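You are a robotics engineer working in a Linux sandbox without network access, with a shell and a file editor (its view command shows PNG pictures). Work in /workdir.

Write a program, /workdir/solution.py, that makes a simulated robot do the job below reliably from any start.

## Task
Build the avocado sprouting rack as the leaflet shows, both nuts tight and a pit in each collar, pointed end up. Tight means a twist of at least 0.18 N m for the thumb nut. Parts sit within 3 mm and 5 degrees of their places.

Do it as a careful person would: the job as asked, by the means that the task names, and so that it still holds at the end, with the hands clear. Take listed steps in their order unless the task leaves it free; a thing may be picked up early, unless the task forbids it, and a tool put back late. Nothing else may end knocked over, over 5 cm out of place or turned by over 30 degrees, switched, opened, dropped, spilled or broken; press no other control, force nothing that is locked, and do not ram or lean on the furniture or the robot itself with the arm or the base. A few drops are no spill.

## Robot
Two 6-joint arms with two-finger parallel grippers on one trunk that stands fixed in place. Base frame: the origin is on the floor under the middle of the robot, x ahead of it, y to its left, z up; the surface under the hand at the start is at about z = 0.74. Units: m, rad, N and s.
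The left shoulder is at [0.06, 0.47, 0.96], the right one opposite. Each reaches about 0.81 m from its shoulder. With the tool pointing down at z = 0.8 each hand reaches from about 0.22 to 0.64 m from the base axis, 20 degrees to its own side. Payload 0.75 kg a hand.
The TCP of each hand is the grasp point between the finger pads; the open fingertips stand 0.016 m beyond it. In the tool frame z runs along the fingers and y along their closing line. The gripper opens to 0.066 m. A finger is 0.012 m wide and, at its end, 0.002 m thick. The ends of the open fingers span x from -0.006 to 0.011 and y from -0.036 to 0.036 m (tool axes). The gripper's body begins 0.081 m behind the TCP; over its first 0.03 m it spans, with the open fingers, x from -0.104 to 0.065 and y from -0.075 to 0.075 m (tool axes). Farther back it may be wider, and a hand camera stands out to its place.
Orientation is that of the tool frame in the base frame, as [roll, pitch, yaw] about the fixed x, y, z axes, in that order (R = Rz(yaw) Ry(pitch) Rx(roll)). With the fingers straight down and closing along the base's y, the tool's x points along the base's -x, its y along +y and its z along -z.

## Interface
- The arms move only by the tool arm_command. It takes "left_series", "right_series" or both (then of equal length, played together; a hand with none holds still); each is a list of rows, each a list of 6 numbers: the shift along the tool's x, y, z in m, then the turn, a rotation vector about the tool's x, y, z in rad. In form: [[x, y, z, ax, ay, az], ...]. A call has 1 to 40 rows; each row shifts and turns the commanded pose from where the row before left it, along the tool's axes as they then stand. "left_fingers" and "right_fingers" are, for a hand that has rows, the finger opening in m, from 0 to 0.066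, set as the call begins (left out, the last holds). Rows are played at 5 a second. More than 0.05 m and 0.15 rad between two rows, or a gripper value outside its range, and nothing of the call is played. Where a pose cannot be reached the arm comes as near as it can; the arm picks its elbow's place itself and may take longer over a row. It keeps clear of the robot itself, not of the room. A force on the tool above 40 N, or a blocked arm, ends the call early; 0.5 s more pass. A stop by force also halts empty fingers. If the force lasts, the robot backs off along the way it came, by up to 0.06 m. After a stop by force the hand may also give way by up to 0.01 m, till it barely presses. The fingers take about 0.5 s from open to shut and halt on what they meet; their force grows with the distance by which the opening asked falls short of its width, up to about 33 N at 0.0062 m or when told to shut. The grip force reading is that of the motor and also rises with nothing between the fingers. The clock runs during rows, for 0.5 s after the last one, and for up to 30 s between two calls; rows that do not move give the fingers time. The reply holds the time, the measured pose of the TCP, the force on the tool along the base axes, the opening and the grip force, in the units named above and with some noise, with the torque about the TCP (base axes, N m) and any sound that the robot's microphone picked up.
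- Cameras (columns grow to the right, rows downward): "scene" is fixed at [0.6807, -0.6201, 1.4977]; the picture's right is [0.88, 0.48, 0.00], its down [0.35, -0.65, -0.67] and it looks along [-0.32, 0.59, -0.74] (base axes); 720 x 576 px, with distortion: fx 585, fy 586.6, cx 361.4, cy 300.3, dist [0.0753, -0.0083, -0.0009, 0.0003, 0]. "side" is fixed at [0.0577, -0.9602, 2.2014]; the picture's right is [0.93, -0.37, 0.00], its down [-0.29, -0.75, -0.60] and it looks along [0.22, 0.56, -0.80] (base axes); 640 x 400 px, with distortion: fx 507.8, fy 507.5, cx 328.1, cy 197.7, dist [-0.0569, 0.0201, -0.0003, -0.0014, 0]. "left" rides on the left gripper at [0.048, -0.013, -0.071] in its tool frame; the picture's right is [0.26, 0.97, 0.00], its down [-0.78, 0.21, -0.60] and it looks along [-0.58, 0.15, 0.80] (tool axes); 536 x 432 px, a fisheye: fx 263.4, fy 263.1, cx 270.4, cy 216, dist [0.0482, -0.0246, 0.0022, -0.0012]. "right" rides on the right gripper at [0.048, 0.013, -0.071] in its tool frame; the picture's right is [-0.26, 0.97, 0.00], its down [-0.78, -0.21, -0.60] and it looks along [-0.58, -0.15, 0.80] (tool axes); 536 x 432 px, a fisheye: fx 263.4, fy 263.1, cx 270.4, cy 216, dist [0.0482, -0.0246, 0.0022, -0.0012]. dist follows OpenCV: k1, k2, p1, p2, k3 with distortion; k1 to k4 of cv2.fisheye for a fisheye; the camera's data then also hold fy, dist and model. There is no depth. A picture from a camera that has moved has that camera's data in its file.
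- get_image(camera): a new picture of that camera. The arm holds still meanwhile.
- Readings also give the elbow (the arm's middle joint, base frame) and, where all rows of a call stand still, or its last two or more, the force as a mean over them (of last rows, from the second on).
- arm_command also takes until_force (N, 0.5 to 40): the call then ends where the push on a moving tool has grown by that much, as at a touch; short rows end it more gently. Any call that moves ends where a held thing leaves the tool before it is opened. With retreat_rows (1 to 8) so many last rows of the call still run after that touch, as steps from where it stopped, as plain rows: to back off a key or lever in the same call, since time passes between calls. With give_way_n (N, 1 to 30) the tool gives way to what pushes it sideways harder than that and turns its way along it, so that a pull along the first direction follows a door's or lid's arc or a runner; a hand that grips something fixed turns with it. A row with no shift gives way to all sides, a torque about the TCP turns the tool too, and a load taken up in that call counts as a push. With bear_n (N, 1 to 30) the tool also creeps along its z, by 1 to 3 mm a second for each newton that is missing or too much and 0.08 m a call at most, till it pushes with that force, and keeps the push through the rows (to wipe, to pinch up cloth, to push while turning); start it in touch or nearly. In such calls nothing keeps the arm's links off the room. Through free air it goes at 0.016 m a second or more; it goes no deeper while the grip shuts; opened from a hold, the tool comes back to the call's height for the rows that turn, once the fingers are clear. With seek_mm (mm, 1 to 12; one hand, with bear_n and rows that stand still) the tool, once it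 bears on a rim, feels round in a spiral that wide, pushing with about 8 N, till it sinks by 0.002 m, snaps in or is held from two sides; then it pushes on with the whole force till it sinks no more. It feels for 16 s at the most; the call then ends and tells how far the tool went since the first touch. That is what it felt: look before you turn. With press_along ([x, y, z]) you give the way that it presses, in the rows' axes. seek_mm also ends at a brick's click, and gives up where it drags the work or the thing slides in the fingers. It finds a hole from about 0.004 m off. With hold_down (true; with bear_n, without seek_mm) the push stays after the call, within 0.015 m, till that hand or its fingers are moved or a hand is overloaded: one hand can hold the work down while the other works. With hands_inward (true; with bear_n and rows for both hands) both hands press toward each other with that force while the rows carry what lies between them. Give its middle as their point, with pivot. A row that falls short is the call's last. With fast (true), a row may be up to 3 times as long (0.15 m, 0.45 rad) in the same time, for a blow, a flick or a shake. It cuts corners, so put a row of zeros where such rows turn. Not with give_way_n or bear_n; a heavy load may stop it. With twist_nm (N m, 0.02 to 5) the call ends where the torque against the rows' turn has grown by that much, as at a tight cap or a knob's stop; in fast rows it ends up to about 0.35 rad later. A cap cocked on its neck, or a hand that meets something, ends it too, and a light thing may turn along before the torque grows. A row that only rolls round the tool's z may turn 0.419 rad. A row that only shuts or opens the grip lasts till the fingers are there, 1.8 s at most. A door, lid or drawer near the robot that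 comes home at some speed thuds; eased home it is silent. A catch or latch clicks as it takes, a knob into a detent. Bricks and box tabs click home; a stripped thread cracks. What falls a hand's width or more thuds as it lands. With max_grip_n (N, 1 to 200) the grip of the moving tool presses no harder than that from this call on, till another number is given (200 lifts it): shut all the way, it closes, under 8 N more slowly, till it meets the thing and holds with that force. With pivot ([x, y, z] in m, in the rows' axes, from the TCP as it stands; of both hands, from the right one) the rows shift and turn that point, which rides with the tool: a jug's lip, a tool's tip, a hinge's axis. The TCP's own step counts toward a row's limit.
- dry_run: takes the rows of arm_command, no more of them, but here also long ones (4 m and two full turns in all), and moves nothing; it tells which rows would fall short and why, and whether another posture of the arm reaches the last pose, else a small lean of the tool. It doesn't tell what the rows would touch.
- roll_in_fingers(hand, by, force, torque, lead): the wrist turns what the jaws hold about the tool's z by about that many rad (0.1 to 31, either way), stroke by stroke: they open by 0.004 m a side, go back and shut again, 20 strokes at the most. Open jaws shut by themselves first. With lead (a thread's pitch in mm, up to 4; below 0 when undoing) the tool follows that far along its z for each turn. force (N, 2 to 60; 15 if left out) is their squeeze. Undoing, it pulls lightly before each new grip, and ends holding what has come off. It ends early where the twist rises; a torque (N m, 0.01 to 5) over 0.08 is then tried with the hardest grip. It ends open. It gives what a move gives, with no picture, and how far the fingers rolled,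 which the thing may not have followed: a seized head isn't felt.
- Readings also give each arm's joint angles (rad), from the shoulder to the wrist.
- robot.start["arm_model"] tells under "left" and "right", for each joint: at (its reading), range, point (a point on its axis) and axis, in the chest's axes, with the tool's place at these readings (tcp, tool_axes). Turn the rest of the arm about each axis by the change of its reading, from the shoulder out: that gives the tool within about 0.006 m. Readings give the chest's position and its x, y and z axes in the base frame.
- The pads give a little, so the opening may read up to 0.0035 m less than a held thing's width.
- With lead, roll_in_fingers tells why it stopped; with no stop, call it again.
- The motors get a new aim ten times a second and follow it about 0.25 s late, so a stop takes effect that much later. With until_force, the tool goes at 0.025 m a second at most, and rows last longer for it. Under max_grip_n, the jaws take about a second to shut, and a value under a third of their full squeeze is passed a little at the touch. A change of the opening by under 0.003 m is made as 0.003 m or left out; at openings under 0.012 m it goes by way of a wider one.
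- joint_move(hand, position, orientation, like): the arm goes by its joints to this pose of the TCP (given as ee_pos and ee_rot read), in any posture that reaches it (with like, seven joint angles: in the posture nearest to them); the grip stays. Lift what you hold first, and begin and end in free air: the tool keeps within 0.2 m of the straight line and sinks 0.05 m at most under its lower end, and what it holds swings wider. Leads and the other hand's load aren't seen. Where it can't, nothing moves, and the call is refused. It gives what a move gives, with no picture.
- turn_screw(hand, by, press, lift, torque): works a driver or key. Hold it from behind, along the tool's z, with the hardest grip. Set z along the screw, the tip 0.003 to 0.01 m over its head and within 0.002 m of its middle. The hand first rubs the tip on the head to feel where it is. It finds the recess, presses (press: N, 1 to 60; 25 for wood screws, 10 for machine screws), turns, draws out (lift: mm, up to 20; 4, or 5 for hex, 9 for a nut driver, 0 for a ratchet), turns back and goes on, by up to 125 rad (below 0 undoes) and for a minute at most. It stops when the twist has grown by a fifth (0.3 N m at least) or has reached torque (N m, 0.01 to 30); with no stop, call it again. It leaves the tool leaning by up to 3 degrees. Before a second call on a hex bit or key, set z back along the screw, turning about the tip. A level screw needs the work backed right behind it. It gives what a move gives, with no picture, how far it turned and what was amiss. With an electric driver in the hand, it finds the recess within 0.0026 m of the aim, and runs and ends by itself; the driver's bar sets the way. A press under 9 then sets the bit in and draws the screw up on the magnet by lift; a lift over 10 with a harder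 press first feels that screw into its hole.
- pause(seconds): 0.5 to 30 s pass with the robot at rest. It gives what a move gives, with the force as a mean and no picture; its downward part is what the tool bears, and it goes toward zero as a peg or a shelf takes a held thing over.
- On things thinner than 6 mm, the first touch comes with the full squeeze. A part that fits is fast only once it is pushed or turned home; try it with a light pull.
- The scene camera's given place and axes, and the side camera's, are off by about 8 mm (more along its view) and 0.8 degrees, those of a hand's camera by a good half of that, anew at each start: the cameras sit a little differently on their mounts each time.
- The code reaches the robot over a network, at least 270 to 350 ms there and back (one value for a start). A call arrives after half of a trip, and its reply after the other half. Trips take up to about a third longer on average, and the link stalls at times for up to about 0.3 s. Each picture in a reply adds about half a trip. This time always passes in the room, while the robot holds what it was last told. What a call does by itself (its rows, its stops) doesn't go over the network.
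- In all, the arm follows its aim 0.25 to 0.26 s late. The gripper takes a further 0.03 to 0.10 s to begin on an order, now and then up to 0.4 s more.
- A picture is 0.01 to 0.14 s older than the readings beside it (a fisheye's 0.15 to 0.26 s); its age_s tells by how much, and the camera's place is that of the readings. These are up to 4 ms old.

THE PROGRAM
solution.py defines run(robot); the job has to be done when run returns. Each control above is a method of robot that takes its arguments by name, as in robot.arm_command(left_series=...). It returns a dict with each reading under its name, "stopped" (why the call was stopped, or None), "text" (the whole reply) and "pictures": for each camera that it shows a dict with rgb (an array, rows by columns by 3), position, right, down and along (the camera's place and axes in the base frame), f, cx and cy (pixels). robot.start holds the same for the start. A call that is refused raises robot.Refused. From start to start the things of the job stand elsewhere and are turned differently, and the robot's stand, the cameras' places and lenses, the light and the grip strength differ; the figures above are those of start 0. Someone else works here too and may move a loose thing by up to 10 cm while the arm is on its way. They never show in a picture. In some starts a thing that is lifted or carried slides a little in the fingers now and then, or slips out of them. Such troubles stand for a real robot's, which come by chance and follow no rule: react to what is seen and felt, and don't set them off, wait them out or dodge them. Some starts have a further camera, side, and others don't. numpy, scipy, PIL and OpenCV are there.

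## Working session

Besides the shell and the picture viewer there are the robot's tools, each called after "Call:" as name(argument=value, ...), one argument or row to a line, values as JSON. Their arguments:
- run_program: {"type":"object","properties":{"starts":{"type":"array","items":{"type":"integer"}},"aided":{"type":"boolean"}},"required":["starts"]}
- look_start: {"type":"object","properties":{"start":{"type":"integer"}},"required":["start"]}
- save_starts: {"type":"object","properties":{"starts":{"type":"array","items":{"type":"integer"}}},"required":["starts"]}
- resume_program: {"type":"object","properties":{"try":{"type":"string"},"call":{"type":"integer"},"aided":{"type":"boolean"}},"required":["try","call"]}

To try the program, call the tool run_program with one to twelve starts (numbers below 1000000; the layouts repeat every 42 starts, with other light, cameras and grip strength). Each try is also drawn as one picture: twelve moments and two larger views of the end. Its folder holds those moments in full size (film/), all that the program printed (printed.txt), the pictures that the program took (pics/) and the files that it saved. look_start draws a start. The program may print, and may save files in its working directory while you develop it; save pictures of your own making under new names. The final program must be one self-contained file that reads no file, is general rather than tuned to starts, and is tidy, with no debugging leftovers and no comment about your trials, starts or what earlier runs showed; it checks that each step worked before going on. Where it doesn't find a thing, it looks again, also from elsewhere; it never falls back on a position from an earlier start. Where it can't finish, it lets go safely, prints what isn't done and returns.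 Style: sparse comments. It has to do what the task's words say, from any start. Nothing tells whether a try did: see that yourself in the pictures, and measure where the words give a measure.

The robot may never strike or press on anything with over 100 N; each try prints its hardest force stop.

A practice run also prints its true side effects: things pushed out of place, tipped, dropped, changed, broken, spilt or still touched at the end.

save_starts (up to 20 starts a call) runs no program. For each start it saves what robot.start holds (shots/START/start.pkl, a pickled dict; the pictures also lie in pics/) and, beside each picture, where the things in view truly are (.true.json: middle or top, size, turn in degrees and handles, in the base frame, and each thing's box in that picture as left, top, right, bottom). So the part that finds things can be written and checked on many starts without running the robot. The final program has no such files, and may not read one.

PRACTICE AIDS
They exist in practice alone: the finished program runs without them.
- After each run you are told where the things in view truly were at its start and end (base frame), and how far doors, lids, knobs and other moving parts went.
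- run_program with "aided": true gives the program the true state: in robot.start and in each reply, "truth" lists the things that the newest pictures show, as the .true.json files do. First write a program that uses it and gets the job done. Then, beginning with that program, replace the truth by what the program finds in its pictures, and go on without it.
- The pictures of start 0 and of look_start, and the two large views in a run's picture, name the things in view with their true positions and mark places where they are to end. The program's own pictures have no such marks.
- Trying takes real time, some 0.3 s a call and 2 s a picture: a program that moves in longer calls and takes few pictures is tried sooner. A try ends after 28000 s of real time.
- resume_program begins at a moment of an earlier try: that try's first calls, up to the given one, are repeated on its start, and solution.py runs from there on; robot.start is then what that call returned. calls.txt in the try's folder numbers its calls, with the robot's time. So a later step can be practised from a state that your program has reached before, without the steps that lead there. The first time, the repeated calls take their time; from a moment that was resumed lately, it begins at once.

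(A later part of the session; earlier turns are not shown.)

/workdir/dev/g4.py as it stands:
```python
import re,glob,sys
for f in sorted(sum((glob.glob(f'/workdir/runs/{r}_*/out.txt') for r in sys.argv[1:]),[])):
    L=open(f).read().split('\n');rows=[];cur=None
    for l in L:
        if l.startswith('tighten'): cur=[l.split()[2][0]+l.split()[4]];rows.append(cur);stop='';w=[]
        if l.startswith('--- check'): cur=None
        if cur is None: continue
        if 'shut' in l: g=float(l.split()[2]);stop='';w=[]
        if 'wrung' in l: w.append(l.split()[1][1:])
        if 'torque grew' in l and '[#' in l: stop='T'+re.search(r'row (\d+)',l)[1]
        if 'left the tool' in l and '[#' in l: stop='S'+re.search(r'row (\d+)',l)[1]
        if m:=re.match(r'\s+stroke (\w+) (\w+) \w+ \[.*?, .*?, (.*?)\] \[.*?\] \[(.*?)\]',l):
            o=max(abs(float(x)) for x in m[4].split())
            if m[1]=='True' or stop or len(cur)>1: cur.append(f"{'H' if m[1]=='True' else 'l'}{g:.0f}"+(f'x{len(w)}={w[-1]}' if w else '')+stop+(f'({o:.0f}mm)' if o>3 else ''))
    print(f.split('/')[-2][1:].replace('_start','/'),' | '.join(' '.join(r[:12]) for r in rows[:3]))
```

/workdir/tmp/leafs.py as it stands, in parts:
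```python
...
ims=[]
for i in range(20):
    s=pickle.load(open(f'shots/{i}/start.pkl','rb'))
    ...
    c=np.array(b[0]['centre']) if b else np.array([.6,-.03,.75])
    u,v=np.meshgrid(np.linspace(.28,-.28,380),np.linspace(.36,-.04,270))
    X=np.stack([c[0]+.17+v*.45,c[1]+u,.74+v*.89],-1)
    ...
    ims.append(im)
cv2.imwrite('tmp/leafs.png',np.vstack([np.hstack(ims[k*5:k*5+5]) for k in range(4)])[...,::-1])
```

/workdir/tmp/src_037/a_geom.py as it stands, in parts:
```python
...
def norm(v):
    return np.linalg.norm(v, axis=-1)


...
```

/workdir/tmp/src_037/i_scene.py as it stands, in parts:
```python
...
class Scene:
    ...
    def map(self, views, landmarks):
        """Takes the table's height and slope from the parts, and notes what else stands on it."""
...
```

View /workdir/runs/037_start153/film.png

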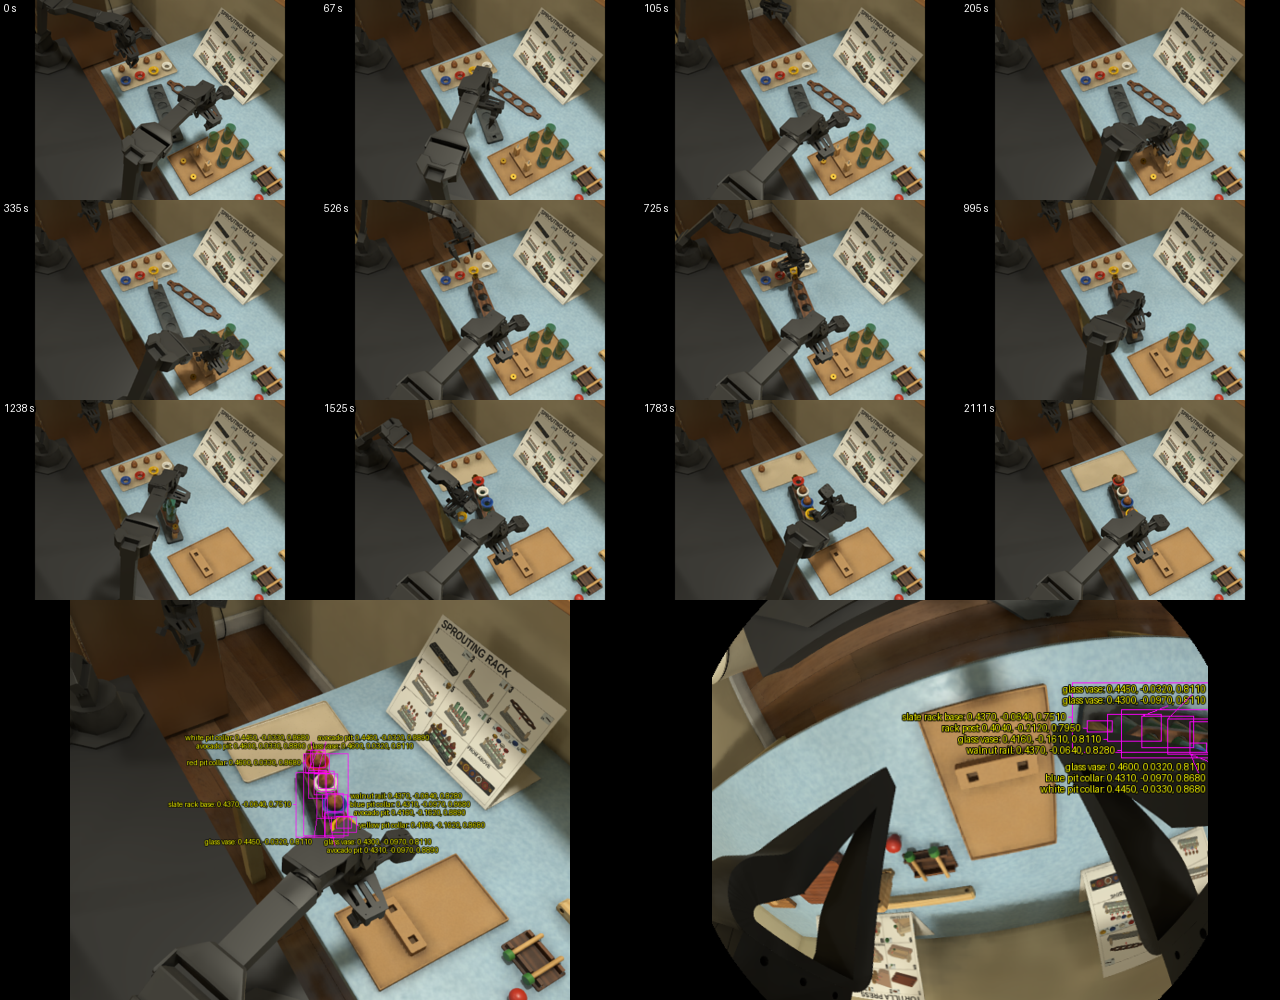

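Call:
run_program(
  starts=[32,33,34,35,36,37,38,39,40,41],
  aided=false,
)

```text
start 32: the program ran to its end; ended at 1901 s after 877 calls; force stops 0; side effects: none; picture: runs/038_start32/film.png
truly, at the start (base frame, m): slate rack base middle [0.338, -0.02, 0.751], turned 104.0 degrees; walnut rail middle [0.469, -0.032, 0.746], turned -88.0 degrees; rack post middle [0.348, -0.289, 0.797], turned -87.0 degrees; rack post middle [0.352, -0.369, 0.797], turned -87.0 degrees; glass vase middle [0.428, -0.283, 0.799], turned 3.0 degrees; yellow pit collar middle [0.459, 0.241, 0.754], turned 2.0 degrees; avocado pit middle [0.302, 0.32, 0.766], turned 2.0 degrees; glass vase middle [0.432, -0.367, 0.799], turned 3.0 degrees; blue pit collar middle [0.295, 0.235, 0.754], turned 2.0 degrees; avocado pit middle [0.377, 0.323, 0.766], turned 2.0 degrees; glass vase middle [0.526, -0.251, 0.799], turned 32.0 degrees; white pit collar middle [0.541, 0.244, 0.754], turned 2.0 degrees; avocado pit middle [0.452, 0.326, 0.766], turned 2.0 degrees; glass vase middle [0.517, -0.363, 0.799], turned 3.0 degrees; red pit collar middle [0.377, 0.238, 0.754], turned 2.0 degrees; avocado pit middle [0.527, 0.329, 0.766], turned 2.0 degrees
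truly, at the end (base frame, m): slate rack base middle [0.338, -0.02, 0.751], turned 104.0 degrees; walnut rail middle [0.338, -0.02, 0.828], turned -76.0 degrees; rack post middle [0.301, 0.127, 0.795], turned 102.0 degrees; rack post middle [0.375, -0.167, 0.795], turned -78.0 degrees; glass vase middle [0.315, 0.076, 0.811], turned 6.0 degrees; yellow pit collar middle [0.363, -0.115, 0.868], turned 63.0 degrees; avocado pit middle [0.331, 0.012, 0.889], turned -27.0 degrees; glass vase middle [0.347, -0.052, 0.811], turned 44.0 degrees; blue pit collar middle [0.347, -0.053, 0.868], turned 63.0 degrees; avocado pit middle [0.347, -0.053, 0.889], turned -90.0 degrees; glass vase middle [0.331, 0.012, 0.811], turned 61.0 degrees; white pit collar middle [0.331, 0.012, 0.868], turned -42.0 degrees; avocado pit middle [0.315, 0.076, 0.889], turned -43.0 degrees; glass vase middle [0.363, -0.115, 0.811], turned 48.0 degrees; red pit collar middle [0.315, 0.076, 0.868], turned -30.0 degrees; avocado pit middle [0.362, -0.114, 0.889], turned -87.0 degrees
The rack is built.

start 33: the program ran to its end; ended at 2020 s after 860 calls; force stops 0; side effects: none; picture: runs/038_start33/film.png
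truly, at the start (base frame, m): slate rack base middle [0.385, 0.001, 0.751], turned -122.0 degrees; walnut rail middle [0.569, -0.012, 0.746], turned -92.0 degrees; rack post middle [0.377, -0.286, 0.797], turned -90.0 degrees; rack post middle [0.377, -0.366, 0.797], turned -90.0 degrees; glass vase middle [0.457, -0.284, 0.799], turned 0.0 degrees; yellow pit collar middle [0.481, 0.259, 0.754], turned 2.0 degrees; avocado pit middle [0.326, 0.34, 0.766], turned 2.0 degrees; glass vase middle [0.457, -0.369, 0.799], turned 0.0 degrees; blue pit collar middle [0.318, 0.255, 0.754], turned 2.0 degrees; avocado pit middle [0.401, 0.342, 0.766], turned 2.0 degrees; glass vase middle [0.542, -0.285, 0.799], turned 0.0 degrees; white pit collar middle [0.58, 0.258, 0.754], turned 20.0 degrees; avocado pit middle [0.476, 0.344, 0.766], turned 2.0 degrees; glass vase middle [0.542, -0.37, 0.799], turned 0.0 degrees; red pit collar middle [0.4, 0.257, 0.754], turned 2.0 degrees; avocado pit middle [0.551, 0.346, 0.766], turned 2.0 degrees
truly, at the end (base frame, m): slate rack base middle [0.385, 0.001, 0.751], turned -121.0 degrees; walnut rail middle [0.385, 0.002, 0.828], turned -121.0 degrees; rack post middle [0.464, 0.131, 0.795], turned -34.0 degrees; rack post middle [0.305, -0.128, 0.795], turned -34.0 degrees; glass vase middle [0.436, 0.087, 0.811], turned 76.0 degrees; yellow pit collar middle [0.435, 0.087, 0.868], turned -17.0 degrees; avocado pit middle [0.368, -0.026, 0.889], turned 45.0 degrees; glass vase middle [0.368, -0.026, 0.811], turned 40.0 degrees; blue pit collar middle [0.403, 0.029, 0.868], turned 31.0 degrees; avocado pit middle [0.403, 0.029, 0.889], turned -75.0 degrees; glass vase middle [0.403, 0.029, 0.811], turned 43.0 degrees; white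 pit collar middle [0.368, -0.026, 0.868], turned -44.0 degrees; avocado pit middle [0.435, 0.087, 0.889], turned -15.0 degrees; glass vase middle [0.334, -0.083, 0.811], turned 46.0 degrees; red pit collar middle [0.334, -0.083, 0.868], turned 11.0 degrees; avocado pit middle [0.334, -0.083, 0.889], turned -75.0 degrees
Trouble: the left arm stopped in row 7 (left hand): the held thing left the tool; the commanded pose is now the measured one.
The rack is built.

start 34: the program ran to its end; ended at 2164 s after 969 calls; force stops 0; side effects: none; picture: runs/038_start34/film.png
truly, at the start (base frame, m): slate rack base middle [0.403, -0.021, 0.751], turned -104.0 degrees; walnut rail middle [0.553, -0.029, 0.746], turned -84.0 degrees; rack post middle [0.39, -0.294, 0.797], turned -86.0 degrees; rack post middle [0.395, -0.374, 0.797], turned -86.0 degrees; glass vase middle [0.469, -0.286, 0.799], turned 4.0 degrees; yellow pit collar middle [0.485, 0.241, 0.754], turned -1.0 degrees; avocado pit middle [0.332, 0.327, 0.766], turned -1.0 degrees; glass vase middle [0.475, -0.371, 0.799], turned 4.0 degrees; blue pit collar middle [0.321, 0.242, 0.754], turned -1.0 degrees; avocado pit middle [0.407, 0.327, 0.766], turned -1.0 degrees; glass vase middle [0.575, -0.29, 0.799], turned -95.0 degrees; white pit collar middle [0.567, 0.24, 0.754], turned -1.0 degrees; avocado pit middle [0.482, 0.326, 0.766], turned -1.0 degrees; glass vase middle [0.56, -0.366, 0.799], turned 4.0 degrees; red pit collar middle [0.403, 0.242, 0.754], turned -1.0 degrees; avocado pit middle [0.557, 0.325, 0.766], turned -1.0 degrees
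truly, at the end (base frame, m): slate rack base middle [0.403, -0.021, 0.751], turned -104.0 degrees; walnut rail middle [0.403, -0.021, 0.828], turned -104.0 degrees; rack post middle [0.441, 0.126, 0.795], turned 73.0 degrees; rack post middle [0.365, -0.168, 0.795], turned -17.0 degrees; glass vase middle [0.428, 0.076, 0.811], turned 3.0 degrees; yellow pit collar middle [0.428, 0.076, 0.868], turned -19.0 degrees; avocado pit middle [0.396, -0.052, 0.889], turned -105.0 degrees; glass vase middle [0.396, -0.053, 0.811], turned 51.0 degrees; blue pit collar middle [0.413, 0.012, 0.868], turned 45.0 degrees; avocado pit middle [0.412, 0.012, 0.889], turned -12.0 degrees; glass vase middle [0.412, 0.012, 0.811], turned -68.0 degrees; white pit collar middle [0.396, -0.052, 0.868], turned -45.0 degrees; avocado pit middle [0.428, 0.076, 0.889], turned 1.0 degrees; glass vase middle [0.377, -0.117, 0.811], turned 41.0 degrees; red pit collar middle [0.378, -0.117, 0.868], turned -83.0 degrees; avocado pit middle [0.378, -0.117, 0.889], turned -1.0 degrees
The rack is built.

start 35: the program ran to its end; ended at 2370 s after 1111 calls; force stops 0; side effects: none; picture: runs/038_start35/film.png
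truly, at the start (base frame, m): slate rack base middle [0.51, -0.134, 0.751], turned -98.0 degrees; walnut rail middle [0.633, -0.104, 0.746], turned -95.0 degrees; rack post middle [0.48, -0.39, 0.797], turned -91.0 degrees; rack post middle [0.479, -0.47, 0.797], turned -91.0 degrees; glass vase middle [0.56, -0.389, 0.799], turned -1.0 degrees; yellow pit collar middle [0.593, 0.144, 0.754], turned 2.0 degrees; avocado pit middle [0.437, 0.224, 0.766], turned 2.0 degrees; glass vase middle [0.559, -0.474, 0.799], turned -1.0 degrees; blue pit collar middle [0.429, 0.139, 0.754], turned 2.0 degrees; avocado pit middle [0.512, 0.227, 0.766], turned 2.0 degrees; glass vase middle [0.645, -0.391, 0.799], turned -1.0 degrees; white pit collar middle [0.675, 0.147, 0.754], turned 2.0 degrees; avocado pit middle [0.587, 0.229, 0.766], turned 2.0 degrees; glass vase middle [0.644, -0.476, 0.799], turned -1.0 degrees; red pit collar middle [0.511, 0.142, 0.754], turned 2.0 degrees; avocado pit middle [0.662, 0.232, 0.766], turned 2.0 degrees
truly, at the end (base frame, m): slate rack base middle [0.51, -0.133, 0.751], turned -98.0 degrees; walnut rail middle [0.51, -0.134, 0.828], turned -98.0 degrees; rack post middle [0.531, 0.017, 0.795], turned 80.0 degrees; rack post middle [0.489, -0.284, 0.795], turned -100.0 degrees; glass vase middle [0.525, -0.035, 0.811], turned 1.0 degrees; yellow pit collar middle [0.525, -0.036, 0.868], turned -55.0 degrees; avocado pit middle [0.507, -0.167, 0.889], turned 9.0 degrees; glass vase middle [0.506, -0.167, 0.811], turned 36.0 degrees; blue pit collar middle [0.516, -0.101, 0.868], turned -11.0 degrees; avocado pit middle [0.516, -0.101, 0.889], turned -37.0 degrees; glass vase middle [0.515, -0.102, 0.811], turned 44.0 degrees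; white pit collar middle [0.507, -0.167, 0.868], turned -21.0 degrees; avocado pit middle [0.525, -0.036, 0.889], turned -57.0 degrees; glass vase middle [0.497, -0.232, 0.811], turned 35.0 degrees; red pit collar middle [0.496, -0.233, 0.868], turned -21.0 degrees; avocado pit middle [0.496, -0.233, 0.889], turned -40.0 degrees
The rack is built.

start 36: the program ran to its end; ended at 2171 s after 947 calls; force stops 0; side effects: none; picture: runs/038_start36/film.png
truly, at the start (base frame, m): slate rack base middle [0.431, 0.032, 0.751], turned -97.0 degrees; walnut rail middle [0.565, 0.034, 0.746], turned -94.0 degrees; rack post middle [0.39, -0.217, 0.797], turned -90.0 degrees; rack post middle [0.39, -0.297, 0.797], turned -90.0 degrees; glass vase middle [0.47, -0.214, 0.799], turned 0.0 degrees; yellow pit collar middle [0.475, 0.299, 0.754], turned -3.0 degrees; avocado pit middle [0.326, 0.392, 0.766], turned -3.0 degrees; glass vase middle [0.47, -0.299, 0.799], turned 0.0 degrees; blue pit collar middle [0.311, 0.307, 0.754], turned -3.0 degrees; avocado pit middle [0.401, 0.388, 0.766], turned -3.0 degrees; glass vase middle [0.574, -0.216, 0.799], turned 98.0 degrees; white pit collar middle [0.557, 0.295, 0.754], turned -3.0 degrees; avocado pit middle [0.476, 0.384, 0.766], turned -3.0 degrees; glass vase middle [0.555, -0.299, 0.799], turned 0.0 degrees; red pit collar middle [0.393, 0.303, 0.754], turned -3.0 degrees; avocado pit middle [0.551, 0.381, 0.766], turned -3.0 degrees
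truly, at the end (base frame, m): slate rack base middle [0.431, 0.031, 0.751], turned -97.0 degrees; walnut rail middle [0.43, 0.031, 0.828], turned -97.0 degrees; rack post middle [0.449, 0.182, 0.795], turned 81.0 degrees; rack post middle [0.412, -0.12, 0.795], turned -9.0 degrees; glass vase middle [0.443, 0.129, 0.811], turned 3.0 degrees; yellow pit collar middle [0.444, 0.128, 0.868], turned -23.0 degrees; avocado pit middle [0.418, -0.068, 0.889], turned 35.0 degrees; glass vase middle [0.426, -0.002, 0.811], turned 44.0 degrees; blue pit collar middle [0.433, 0.064, 0.868], turned 65.0 degrees; avocado pit middle [0.426, 0.0, 0.889], turned 26.0 degrees; glass vase middle [0.434, 0.064, 0.811], turned 147.0 degrees; white pit collar middle [0.426, 0.0, 0.868], turned -24.0 degrees; avocado pit middle [0.433, 0.064, 0.889], turned -146.0 degrees; glass vase middle [0.418, -0.067, 0.811], turned 42.0 degrees; red pit collar middle [0.418, -0.068, 0.868], turned -94.0 degrees; avocado pit middle [0.444, 0.128, 0.889], turned -23.0 degrees
Trouble: the right arm stopped in row 6 (right hand): the held thing left the tool; the commanded pose is now the measured one.
Trouble: the nut is not where it should be.
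The rack is built.

start 37: the program ran to its end; ended at 2280 s after 1031 calls; force stops 0; side effects: none; picture: runs/038_start37/film.png
truly, at the start (base frame, m): slate rack base middle [0.453, -0.021, 0.751], turned -91.0 degrees; walnut rail middle [0.591, -0.021, 0.746], turned -78.0 degrees; rack post middle [0.376, -0.276, 0.797], turned -91.0 degrees; rack post middle [0.376, -0.356, 0.797], turned -91.0 degrees; glass vase middle [0.456, -0.274, 0.799], turned -1.0 degrees; yellow pit collar middle [0.481, 0.213, 0.754], turned -26.0 degrees; avocado pit middle [0.323, 0.322, 0.766], turned 2.0 degrees; glass vase middle [0.456, -0.359, 0.799], turned -1.0 degrees; blue pit collar middle [0.315, 0.236, 0.754], turned 2.0 degrees; avocado pit middle [0.398, 0.324, 0.766], turned 2.0 degrees; glass vase middle [0.538, -0.248, 0.799], turned -31.0 degrees; white pit collar middle [0.561, 0.244, 0.754], turned 2.0 degrees; avocado pit middle [0.473, 0.326, 0.766], turned 2.0 degrees; glass vase middle [0.541, -0.36, 0.799], turned -1.0 degrees; red pit collar middle [0.397, 0.239, 0.754], turned 2.0 degrees; avocado pit middle [0.548, 0.328, 0.766], turned 2.0 degrees
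truly, at the end (base frame, m): slate rack base middle [0.453, -0.02, 0.751], turned -91.0 degrees; walnut rail middle [0.453, -0.02, 0.828], turned -91.0 degrees; rack post middle [0.455, 0.132, 0.795], turned 87.0 degrees; rack post middle [0.451, -0.172, 0.795], turned -93.0 degrees; glass vase middle [0.454, 0.013, 0.811], turned 53.0 degrees; yellow pit collar middle [0.453, 0.08, 0.868], turned -1.0 degrees; avocado pit middle [0.453, 0.079, 0.889], turned 91.0 degrees; glass vase middle [0.453, -0.053, 0.811], turned 26.0 degrees; blue pit collar middle [0.455, 0.013, 0.868], turned 43.0 degrees; avocado pit middle [0.453, -0.119, 0.889], turned 134.0 degrees; glass vase middle [0.453, 0.079, 0.811], turned -25.0 degrees; white pit collar middle [0.454, -0.052, 0.868], turned -74.0 degrees; avocado pit middle [0.455, 0.013, 0.889], turned 18.0 degrees; glass vase middle [0.452, -0.119, 0.811], turned 29.0 degrees; red pit collar middle [0.453, -0.119, 0.868], turned -45.0 degrees; avocado pit middle [0.453, -0.052, 0.889], turned -57.0 degrees
Trouble: the right arm stopped in row 5 (right hand): the held thing left the tool; the commanded pose is now the measured one.
Trouble: the left arm stopped in row 17 (left hand): the held thing left the tool; the commanded pose is now the measured one.
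The rack is built.

start 38: the program ran to its end; ended at 1990 s after 884 calls; force stops 0; side effects: none; picture: runs/038_start38/film.png
truly, at the start (base frame, m): slate rack base middle [0.349, -0.033, 0.751], turned -83.0 degrees; walnut rail middle [0.481, -0.023, 0.746], turned -87.0 degrees; rack post middle [0.341, -0.291, 0.797], turned -89.0 degrees; rack post middle [0.343, -0.371, 0.797], turned -89.0 degrees; glass vase middle [0.421, -0.287, 0.799], turned 1.0 degrees; yellow pit collar middle [0.448, 0.233, 0.754], turned 2.0 degrees; avocado pit middle [0.292, 0.313, 0.766], turned 2.0 degrees; glass vase middle [0.423, -0.372, 0.799], turned 1.0 degrees; blue pit collar middle [0.285, 0.227, 0.754], turned 2.0 degrees; avocado pit middle [0.367, 0.315, 0.766], turned 2.0 degrees; glass vase middle [0.506, -0.285, 0.799], turned 1.0 degrees; white pit collar middle [0.544, 0.221, 0.754], turned 107.0 degrees; avocado pit middle [0.442, 0.318, 0.766], turned 2.0 degrees; glass vase middle [0.508, -0.37, 0.799], turned 1.0 degrees; red pit collar middle [0.366, 0.23, 0.754], turned 2.0 degrees; avocado pit middle [0.517, 0.32, 0.766], turned 2.0 degrees
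truly, at the end (base frame, m): slate rack base middle [0.349, -0.033, 0.751], turned -83.0 degrees; walnut rail middle [0.349, -0.033, 0.828], turned -83.0 degrees; rack post middle [0.33, 0.118, 0.795], turned 5.0 degrees; rack post middle [0.367, -0.183, 0.795], turned -85.0 degrees; glass vase middle [0.337, 0.065, 0.811], turned 64.0 degrees; yellow pit collar middle [0.336, 0.065, 0.868], turned -24.0 degrees; avocado pit middle [0.353, -0.066, 0.889], turned 53.0 degrees; glass vase middle [0.354, -0.065, 0.811], turned 40.0 degrees; blue pit collar middle [0.345, -0.001, 0.868], turned -73.0 degrees; avocado pit middle [0.345, -0.001, 0.889], turned -95.0 degrees; glass vase middle [0.345, 0.0, 0.811], turned 31.0 degrees; white pit collar middle [0.354, -0.066, 0.868], turned 82.0 degrees; avocado pit middle [0.336, 0.065, 0.889], turned -35.0 degrees; glass vase middle [0.361, -0.131, 0.811], turned 50.0 degrees; red pit collar middle [0.362, -0.131, 0.868], turned -57.0 degrees; avocado pit middle [0.362, -0.131, 0.889], turned 121.0 degrees
The rack is built.

start 39: the program ran to its end; ended at 2112 s after 894 calls; force stops 0; side effects: none; picture: runs/038_start39/film.png
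truly, at the start (base frame, m): slate rack base middle [0.363, -0.132, 0.751], turned -75.0 degrees; walnut rail middle [0.511, -0.12, 0.746], turned -93.0 degrees; rack post middle [0.345, -0.398, 0.797], turned -90.0 degrees; rack post middle [0.344, -0.478, 0.797], turned -90.0 degrees; glass vase middle [0.425, -0.396, 0.799], turned 0.0 degrees; yellow pit collar middle [0.447, 0.141, 0.754], turned 2.0 degrees; avocado pit middle [0.291, 0.221, 0.766], turned 2.0 degrees; glass vase middle [0.424, -0.481, 0.799], turned 0.0 degrees; blue pit collar middle [0.283, 0.135, 0.754], turned 2.0 degrees; avocado pit middle [0.366, 0.223, 0.766], turned 2.0 degrees; glass vase middle [0.49, -0.388, 0.799], turned 146.0 degrees; white pit collar middle [0.531, 0.11, 0.754], turned 19.0 degrees; avocado pit middle [0.441, 0.226, 0.766], turned 2.0 degrees; glass vase middle [0.509, -0.482, 0.799], turned 0.0 degrees; red pit collar middle [0.365, 0.138, 0.754], turned 2.0 degrees; avocado pit middle [0.516, 0.228, 0.766], turned 2.0 degrees
truly, at the end (base frame, m): slate rack base middle [0.363, -0.132, 0.751], turned -75.0 degrees; walnut rail middle [0.363, -0.132, 0.828], turned -75.0 degrees; rack post middle [0.323, 0.014, 0.795], turned -77.0 degrees; rack post middle [0.403, -0.278, 0.795], turned -77.0 degrees; glass vase middle [0.338, -0.036, 0.811], turned 47.0 degrees; yellow pit collar middle [0.339, -0.036, 0.868], turned -13.0 degrees; avocado pit middle [0.372, -0.162, 0.889], turned -85.0 degrees; glass vase middle [0.372, -0.163, 0.811], turned 56.0 degrees; blue pit collar middle [0.355, -0.101, 0.868], turned 60.0 degrees; avocado pit middle [0.355, -0.101, 0.889], turned -72.0 degrees; glass vase middle [0.355, -0.1, 0.811], turned -160.0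 degrees; white pit collar middle [0.372, -0.163, 0.868], turned -36.0 degrees; avocado pit middle [0.339, -0.036, 0.889], turned -27.0 degrees; glass vase middle [0.389, -0.227, 0.811], turned 63.0 degrees; red pit collar middle [0.39, -0.226, 0.868], turned 37.0 degrees; avocado pit middle [0.39, -0.226, 0.889], turned 61.0 degrees
Trouble: the right arm falls short of a pose.
Trouble: the right arm falls short of a pose.
The rack is built.

start 40: the program ran to its end; ended at 2292 s after 969 calls; force stops 0; side effects: none; picture: runs/038_start40/film.png
truly, at the start (base frame, m): slate rack base middle [0.417, 0.022, 0.751], turned -101.0 degrees; walnut rail middle [0.565, 0.047, 0.746], turned -90.0 degrees; rack post middle [0.366, -0.253, 0.797], turned -89.0 degrees; rack post middle [0.368, -0.333, 0.797], turned -89.0 degrees; glass vase middle [0.446, -0.249, 0.799], turned 1.0 degrees; yellow pit collar middle [0.481, 0.303, 0.754], turned 4.0 degrees; avocado pit middle [0.322, 0.378, 0.766], turned 4.0 degrees; glass vase middle [0.448, -0.334, 0.799], turned 1.0 degrees; blue pit collar middle [0.317, 0.293, 0.754], turned 4.0 degrees; avocado pit middle [0.397, 0.383, 0.766], turned 4.0 degrees; glass vase middle [0.531, -0.248, 0.799], turned 1.0 degrees; white pit collar middle [0.563, 0.309, 0.754], turned 4.0 degrees; avocado pit middle [0.472, 0.388, 0.766], turned 4.0 degrees; glass vase middle [0.533, -0.333, 0.799], turned 1.0 degrees; red pit collar middle [0.399, 0.298, 0.754], turned 4.0 degrees; avocado pit middle [0.547, 0.393, 0.766], turned 4.0 degrees
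truly, at the end (base frame, m): slate rack base middle [0.418, 0.023, 0.751], turned -100.0 degrees; walnut rail middle [0.418, 0.023, 0.828], turned -100.0 degrees; rack post middle [0.445, 0.172, 0.795], turned 78.0 degrees; rack post middle [0.39, -0.126, 0.795], turned -13.0 degrees; glass vase middle [0.436, 0.121, 0.811], turned 81.0 degrees; yellow pit collar middle [0.436, 0.121, 0.868], turned -24.0 degrees; avocado pit middle [0.4, -0.075, 0.889], turned 102.0 degrees; glass vase middle [0.412, -0.009, 0.811], turned 30.0 degrees; blue pit collar middle [0.422, 0.055, 0.868], turned -84.0 degrees; avocado pit middle [0.422, 0.055, 0.889], turned 53.0 degrees; glass vase middle [0.423, 0.056, 0.811], turned -12.0 degrees; white pit collar middle [0.413, -0.01, 0.868], turned -21.0 degrees; avocado pit middle [0.413, -0.01, 0.889], turned -49.0 degrees; glass vase middle [0.4, -0.075, 0.811], turned 34.0 degrees; red pit collar middle [0.4, -0.075, 0.868], turned 32.0 degrees; avocado pit middle [0.436, 0.121, 0.889], turned -17.0 degrees
Trouble: the left arm stopped in row 5 (left hand): the held thing left the tool; the commanded pose is now the measured one.
The rack is built.

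start 41: the program ran to its end; ended at 2059 s after 953 calls; force stops 0; side effects: none; picture: runs/038_start41/film.png
truly, at the start (base frame, m): slate rack base middle [0.437, -0.134, 0.751], turned -79.0 degrees; walnut rail middle [0.555, -0.125, 0.746], turned -90.0 degrees; rack post middle [0.365, -0.387, 0.797], turned -90.0 degrees; rack post middle [0.366, -0.467, 0.797], turned -90.0 degrees; glass vase middle [0.445, -0.384, 0.799], turned 0.0 degrees; yellow pit collar middle [0.48, 0.136, 0.754], turned -4.0 degrees; avocado pit middle [0.332, 0.231, 0.766], turned -4.0 degrees; glass vase middle [0.446, -0.469, 0.799], turned 0.0 degrees; blue pit collar middle [0.316, 0.146, 0.754], turned -4.0 degrees; avocado pit middle [0.407, 0.226, 0.766], turned -4.0 degrees; glass vase middle [0.53, -0.383, 0.799], turned 0.0 degrees; white pit collar middle [0.562, 0.13, 0.754], turned -4.0 degrees; avocado pit middle [0.482, 0.221, 0.766], turned -4.0 degrees; glass vase middle [0.531, -0.468, 0.799], turned 0.0 degrees; red pit collar middle [0.398, 0.141, 0.754], turned -4.0 degrees; avocado pit middle [0.557, 0.216, 0.766], turned -4.0 degrees
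truly, at the end (base frame, m): slate rack base middle [0.437, -0.134, 0.751], turned -79.0 degrees; walnut rail middle [0.437, -0.134, 0.828], turned -79.0 degrees; rack post middle [0.409, 0.015, 0.795], turned -81.0 degrees; rack post middle [0.466, -0.283, 0.795], turned -81.0 degrees; glass vase middle [0.42, -0.037, 0.811], turned 43.0 degrees; yellow pit collar middle [0.42, -0.037, 0.868], turned 6.0 degrees; avocado pit middle [0.42, -0.037, 0.889], turned -70.0 degrees; glass vase middle [0.444, -0.166, 0.811], turned 49.0 degrees; blue pit collar middle [0.433, -0.101, 0.868], turned 70.0 degrees; avocado pit middle [0.444, -0.167, 0.889], turned -67.0 degrees; glass vase middle [0.432, -0.101, 0.811], turned 51.0 degrees; white pit collar middle [0.444, -0.166, 0.868], turned -23.0 degrees; avocado pit middle [0.433, -0.101, 0.889], turned -62.0 degrees; glass vase middle [0.456, -0.232, 0.811], turned 61.0 degrees; red pit collar middle [0.457, -0.231, 0.868], turned -23.0 degrees; avocado pit middle [0.457, -0.231, 0.889], turned -69.0 degrees
The rack is built.
```

Call:
save_starts(
  starts=[32,33,34,35,36,37,38,39,40,41],
)

```text
shots/32: start.pkl, pics/000_scene.true.json, pics/000_right.true.json, pics/000_left.true.json, pics/000_side.true.json
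shots/33: start.pkl, pics/000_scene.true.json, pics/000_right.true.json, pics/000_left.true.json, pics/000_side.true.json
shots/34: start.pkl, pics/000_scene.true.json, pics/000_right.true.json, pics/000_left.true.json, pics/000_side.true.json
shots/35: start.pkl, pics/000_scene.true.json, pics/000_right.true.json, pics/000_left.true.json, pics/000_side.true.json
shots/36: start.pkl, pics/000_scene.true.json, pics/000_right.true.json, pics/000_left.true.json, pics/000_side.true.json
shots/37: start.pkl, pics/000_scene.true.json, pics/000_right.true.json, pics/000_left.true.json, pics/000_side.true.json
shots/38: start.pkl, pics/000_scene.true.json, pics/000_right.true.json, pics/000_left.true.json, pics/000_side.true.json
shots/39: start.pkl, pics/000_scene.true.json, pics/000_right.true.json, pics/000_left.true.json, pics/000_side.true.json
shots/40: start.pkl, pics/000_scene.true.json, pics/000_right.true.json, pics/000_left.true.json, pics/000_side.true.json
shots/41: start.pkl, pics/000_scene.true.json, pics/000_right.true.json, pics/000_left.true.json, pics/000_side.true.json
```

```bash
cd /workdir
cat > tmp/chk.py <<'E'
import numpy as np
# base x y yaw | rail | posts | vases | yellow blue white red | pits   (mm, from the true end states)
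D={32:"338 -20 104|338 -20|301 127 375 -167|315 76 347 -52 331 12 363 -115|363 -115 347 -53 331 12 315 76|331 12 347 -53 315 76 362 -114",
33:"385 1 -121|385 2|464 131 305 -128|436 87 368 -26 403 29 334 -83|435 87 403 29 368 -26 334 -83|368 -26 403 29 435 87 334 -83",
34:"403 -21 -104|403 -21|441 126 365 -168|428 76 396 -53 412 12 377 -117|428 76 413 12 396 -52 378 -117|396 -52 412 12 428 76 378 -117",
35:"510 -133 -98|510 -134|531 17 489 -284|525 -35 506 -167 515 -102 497 -232|525 -36 516 -101 507 -167 496 -233|507 -167 516 -101 525 -36 496 -233",
36:"431 31 -97|430 31|449 182 412 -120|443 129 426 -2 434 64 418 -67|444 128 433 64 426 0 418 -68|418 -68 426 0 433 64 444 128",
37:"453 -20 -91|453 -20|455 132 451 -172|454 13 453 -53 453 79 452 -119|453 80 455 13 454 -52 453 -119|453 79 453 -119 455 13 453 -52",
38:"349 -33 -83|349 -33|330 118 367 -183|337 65 354 -65 345 0 361 -131|336 65 345 -1 354 -66 362 -131|353 -66 345 -1 336 65 362 -131",
39:"363 -132 -75|363 -132|323 14 403 -278|338 -36 372 -163 355 -100 389 -227|339 -36 355 -101 372 -163 390 -226|372 -162 355 -101 339 -36 390 -226",
40:"418 23 -100|418 23|445 172 390 -126|436 121 412 -9 423 56 400 -75|436 121 422 55 413 -10 400 -75|400 -75 422 55 413 -10 436 121",
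41:"437 -134 -79|437 -134|409 15 466 -283|420 -37 444 -166 432 -101 456 -232|420 -37 433 -101 444 -166 457 -231|420 -37 444 -167 433 -101 457 -231"}
for s,d in D.items():
    b,*rest=[np.array(x.split(),float) for x in d.split('|')];u=np.array([np.cos(np.radians(b[2])),np.sin(np.radians(b[2]))]);out=[]
    for k,(P,xs) in enumerate(zip(rest,([0],[-152,152],*[[-99,-33,33,99]]*3))):
        G=b[:2]+np.outer(xs,u);M=np.linalg.norm(P.reshape(-1,1,2)-G,axis=2)
        out.append((np.diag(M) if k==3 else M.min(0)).max().round(1))
    print(s,dict(zip(('rail','post','vase','collar in order','pit'),map(float,out))))
E
python3 tmp/chk.py; head -3 runs/038_start32/calls.txt | cut -c1-200; grep -n "twist" runs/038_start32/calls.txt | tail -4 | cut -c1-220; ls runs/038_start32/pics | tail -4
for d in runs/036_start*; do echo -n "${d##*t}:$(grep VERDICT $d/out.txt | tr ' ' '\n' | grep '^pit' | sed 's/.*,t//' | tr '\n' ',') "; done
```

```text
32 {'rail': 0.0, 'post': 0.5, 'vase': 1.5, 'collar in order': 1.5, 'pit': 2.1}
33 {'rail': 1.0, 'post': 2.1, 'vase': 1.3, 'collar in order': 1.5, 'pit': 1.5}
34 {'rail': 0.0, 'post': 1.3, 'vase': 2.1, 'collar in order': 2.2, 'pit': 1.4}
35 {'rail': 1.0, 'post': 0.5, 'vase': 1.7, 'collar in order': 2.1, 'pit': 2.1}
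36 {'rail': 1.0, 'post': 0.5, 'vase': 1.1, 'collar in order': 2.0, 'pit': 2.0}
37 {'rail': 0.0, 'post': 0.7, 'vase': 1.7, 'collar in order': 2.0, 'pit': 1.7}
38 {'rail': 0.0, 'post': 1.0, 'vase': 1.2, 'collar in order': 1.0, 'pit': 1.0}
39 {'rail': 0.0, 'post': 1.1, 'vase': 1.0, 'collar in order': 2.1, 'pit': 2.1}
40 {'rail': 0.0, 'post': 1.7, 'vase': 1.0, 'collar in order': 1.8, 'pit': 1.8}
41 {'rail': 0.0, 'post': 1.0, 'vase': 1.9, 'collar in order': 2.4, 'pit': 2.4}
1 1.1 s arm_command
2 2.3 s arm_command
3 7.8 s arm_command
934_right.json
934_right.png
937_left.json
937_left.png
104:0,1,0,1, 106:0,1,0,0, 111:1,0,2,0, 56:1,1,2,1, 57:1,1,1,1, 60:1,1,0,1, 62:1,0,2,1, 63:0,0,1,0, 64:0,0,1,0, 65:1,2,2,1, 69:0,1,2,0, 72:0,1,1,1, 
```

```bash
cd /workdir; sed -e 's/for i in range(20):/for i in range(32,42):/' -e 's/for k in range(4)/for k in range(2)/' -e 's/np.linspace(.28,-.28,380),np.linspace(.36,-.04,270)/np.linspace(.26,-.26,380),np.linspace(.34,-.06,290)/' -e "s#tmp/leafs.png#tmp/a.png#" tmp/leafs.py > tmp/leafs2.py; python3 tmp/leafs2.py; cd dev; python3 g4.py 036 | cut -c1-190
```

```text
36/104 l0 H26x6=.16 H26x1=.2 H27x1=.29 H26T7 H26T6 | r0 H26x6=.18 H26x1=.2 H26x1=.23(3mm) H26x1=.25 H26x1=.19(3mm) H26x2=.03(6mm) H26T3 H26x1=0.01T3
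36/106 l10 H33x7=.33 H33T8 H33T8 | r0 H33x3=.16 H33x3=.15 H32T7 H32T8
36/111 l0 H33x6=.21 H33x1=.16 H33T4 H33T3 | r0 H33x6=.18 H33T6 H33T4
36/56 l0 H33x7=.32 H33T7 H33T8 | r0 H33x7=.38 H33x1=.34 H33T8 H33T8(3mm)
36/57 l0 H33x6=.17 H33T6 H33T6 | r0 H34x7=.24 H32T6 H33T6
36/60 l0 H33x7=.31 H33x1=.26 H33T8 H33T8 | r0 H33x6=.2 H33T7 H33T5
36/62 l0 H33x7=.33 H33x1=.21 H33x1=.29 H33x1=.23 H33x1=.28 H34T8 H33x1=.19 H33x1=.24 H32T3 | r0 H34x7=.15(3mm) H33x1=.27 H32T3 H33T3
36/63 l0 H33x7=.18 H33T6 H33T6 | r0 H33x6=.15 H33x1=.07T7 H33T4
36/64 l10 H32x7=.17 H33T4 H33T5 | r0 H33x6=.19 H33T5 H34T7
36/65 l0 H32x7=.35(4mm) H33x1=.3 H34x1=.25(3mm) H33x1=.17(4mm) H33x1=.25 H33T8 H33T3 | r0 H33x6=.17 H33T6 H33T7
36/69 l0 H28x6=.16 H28T6 H29T8 | r0 H28x7=.3 H28T7 H28T8
36/72 l0 H29x8=.32 H28T3 H28T3 | r0 H28x6=.17 H28T5 H28T5
```

View /workdir/tmp/a.png

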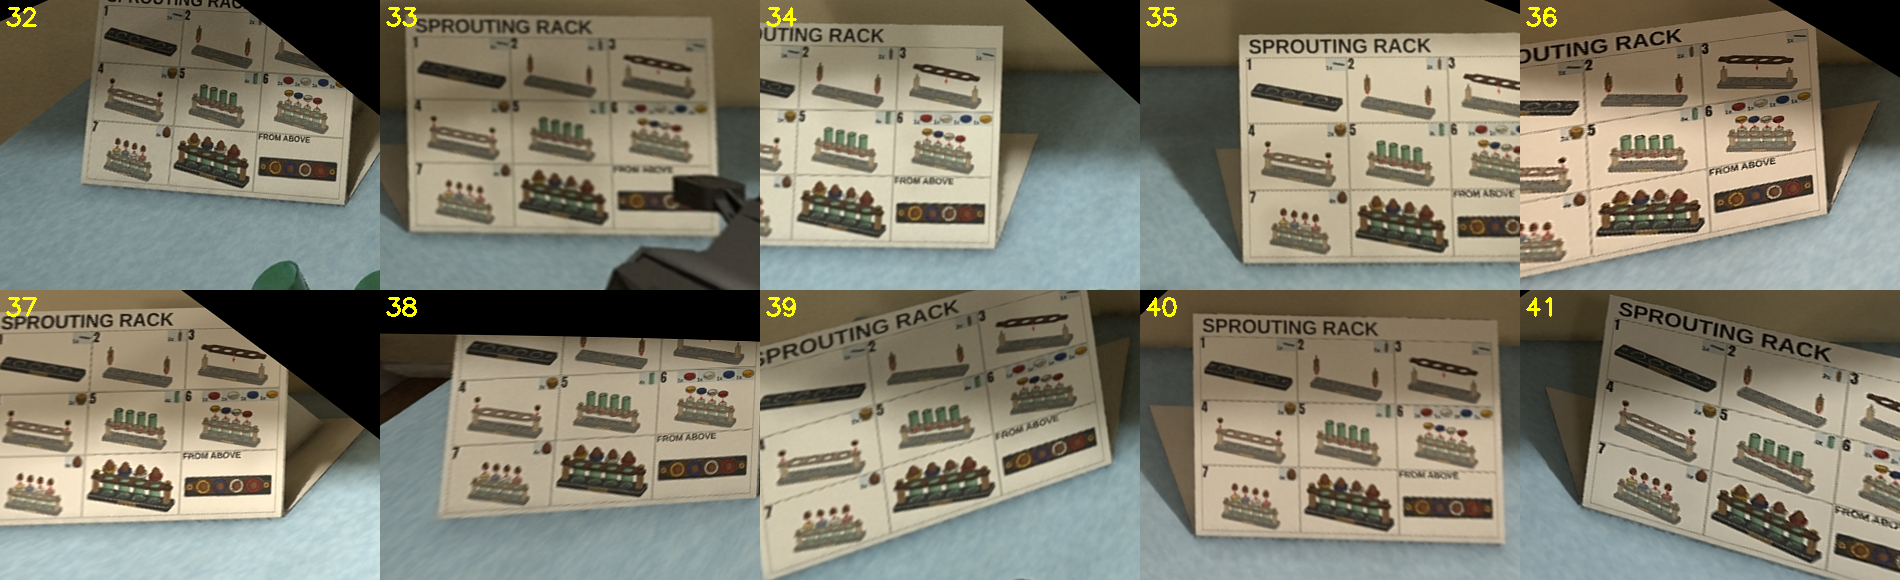

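```bash
cd /workdir; cat > tmp/ends.py <<'E'
import cv2,glob,os,numpy as np
T=[]
for s in range(32,42):
    F=sorted(glob.glob(f'runs/038_start{s}/pics/*.png'),key=lambda f:int(os.path.basename(f).split('_')[0]))[-2:]
    for f in F:
        im=cv2.imread(f)[40:400,48:488];im=np.uint8(255*(im/255)**.75);im=cv2.resize(im,(396,324),interpolation=cv2.INTER_AREA);cv2.putText(im,str(s),(6,24),0,.8,(0,255,255),2);T.append(im)
cv2.imwrite('tmp/a.png',np.vstack([np.hstack(T[i:i+4]) for i in range(0,20,4)]))
E
python3 tmp/ends.py; cmp solution.py runs/038_start32/solution.py && echo "solution.py is the tested file"
```

```text
solution.py is the tested file
```

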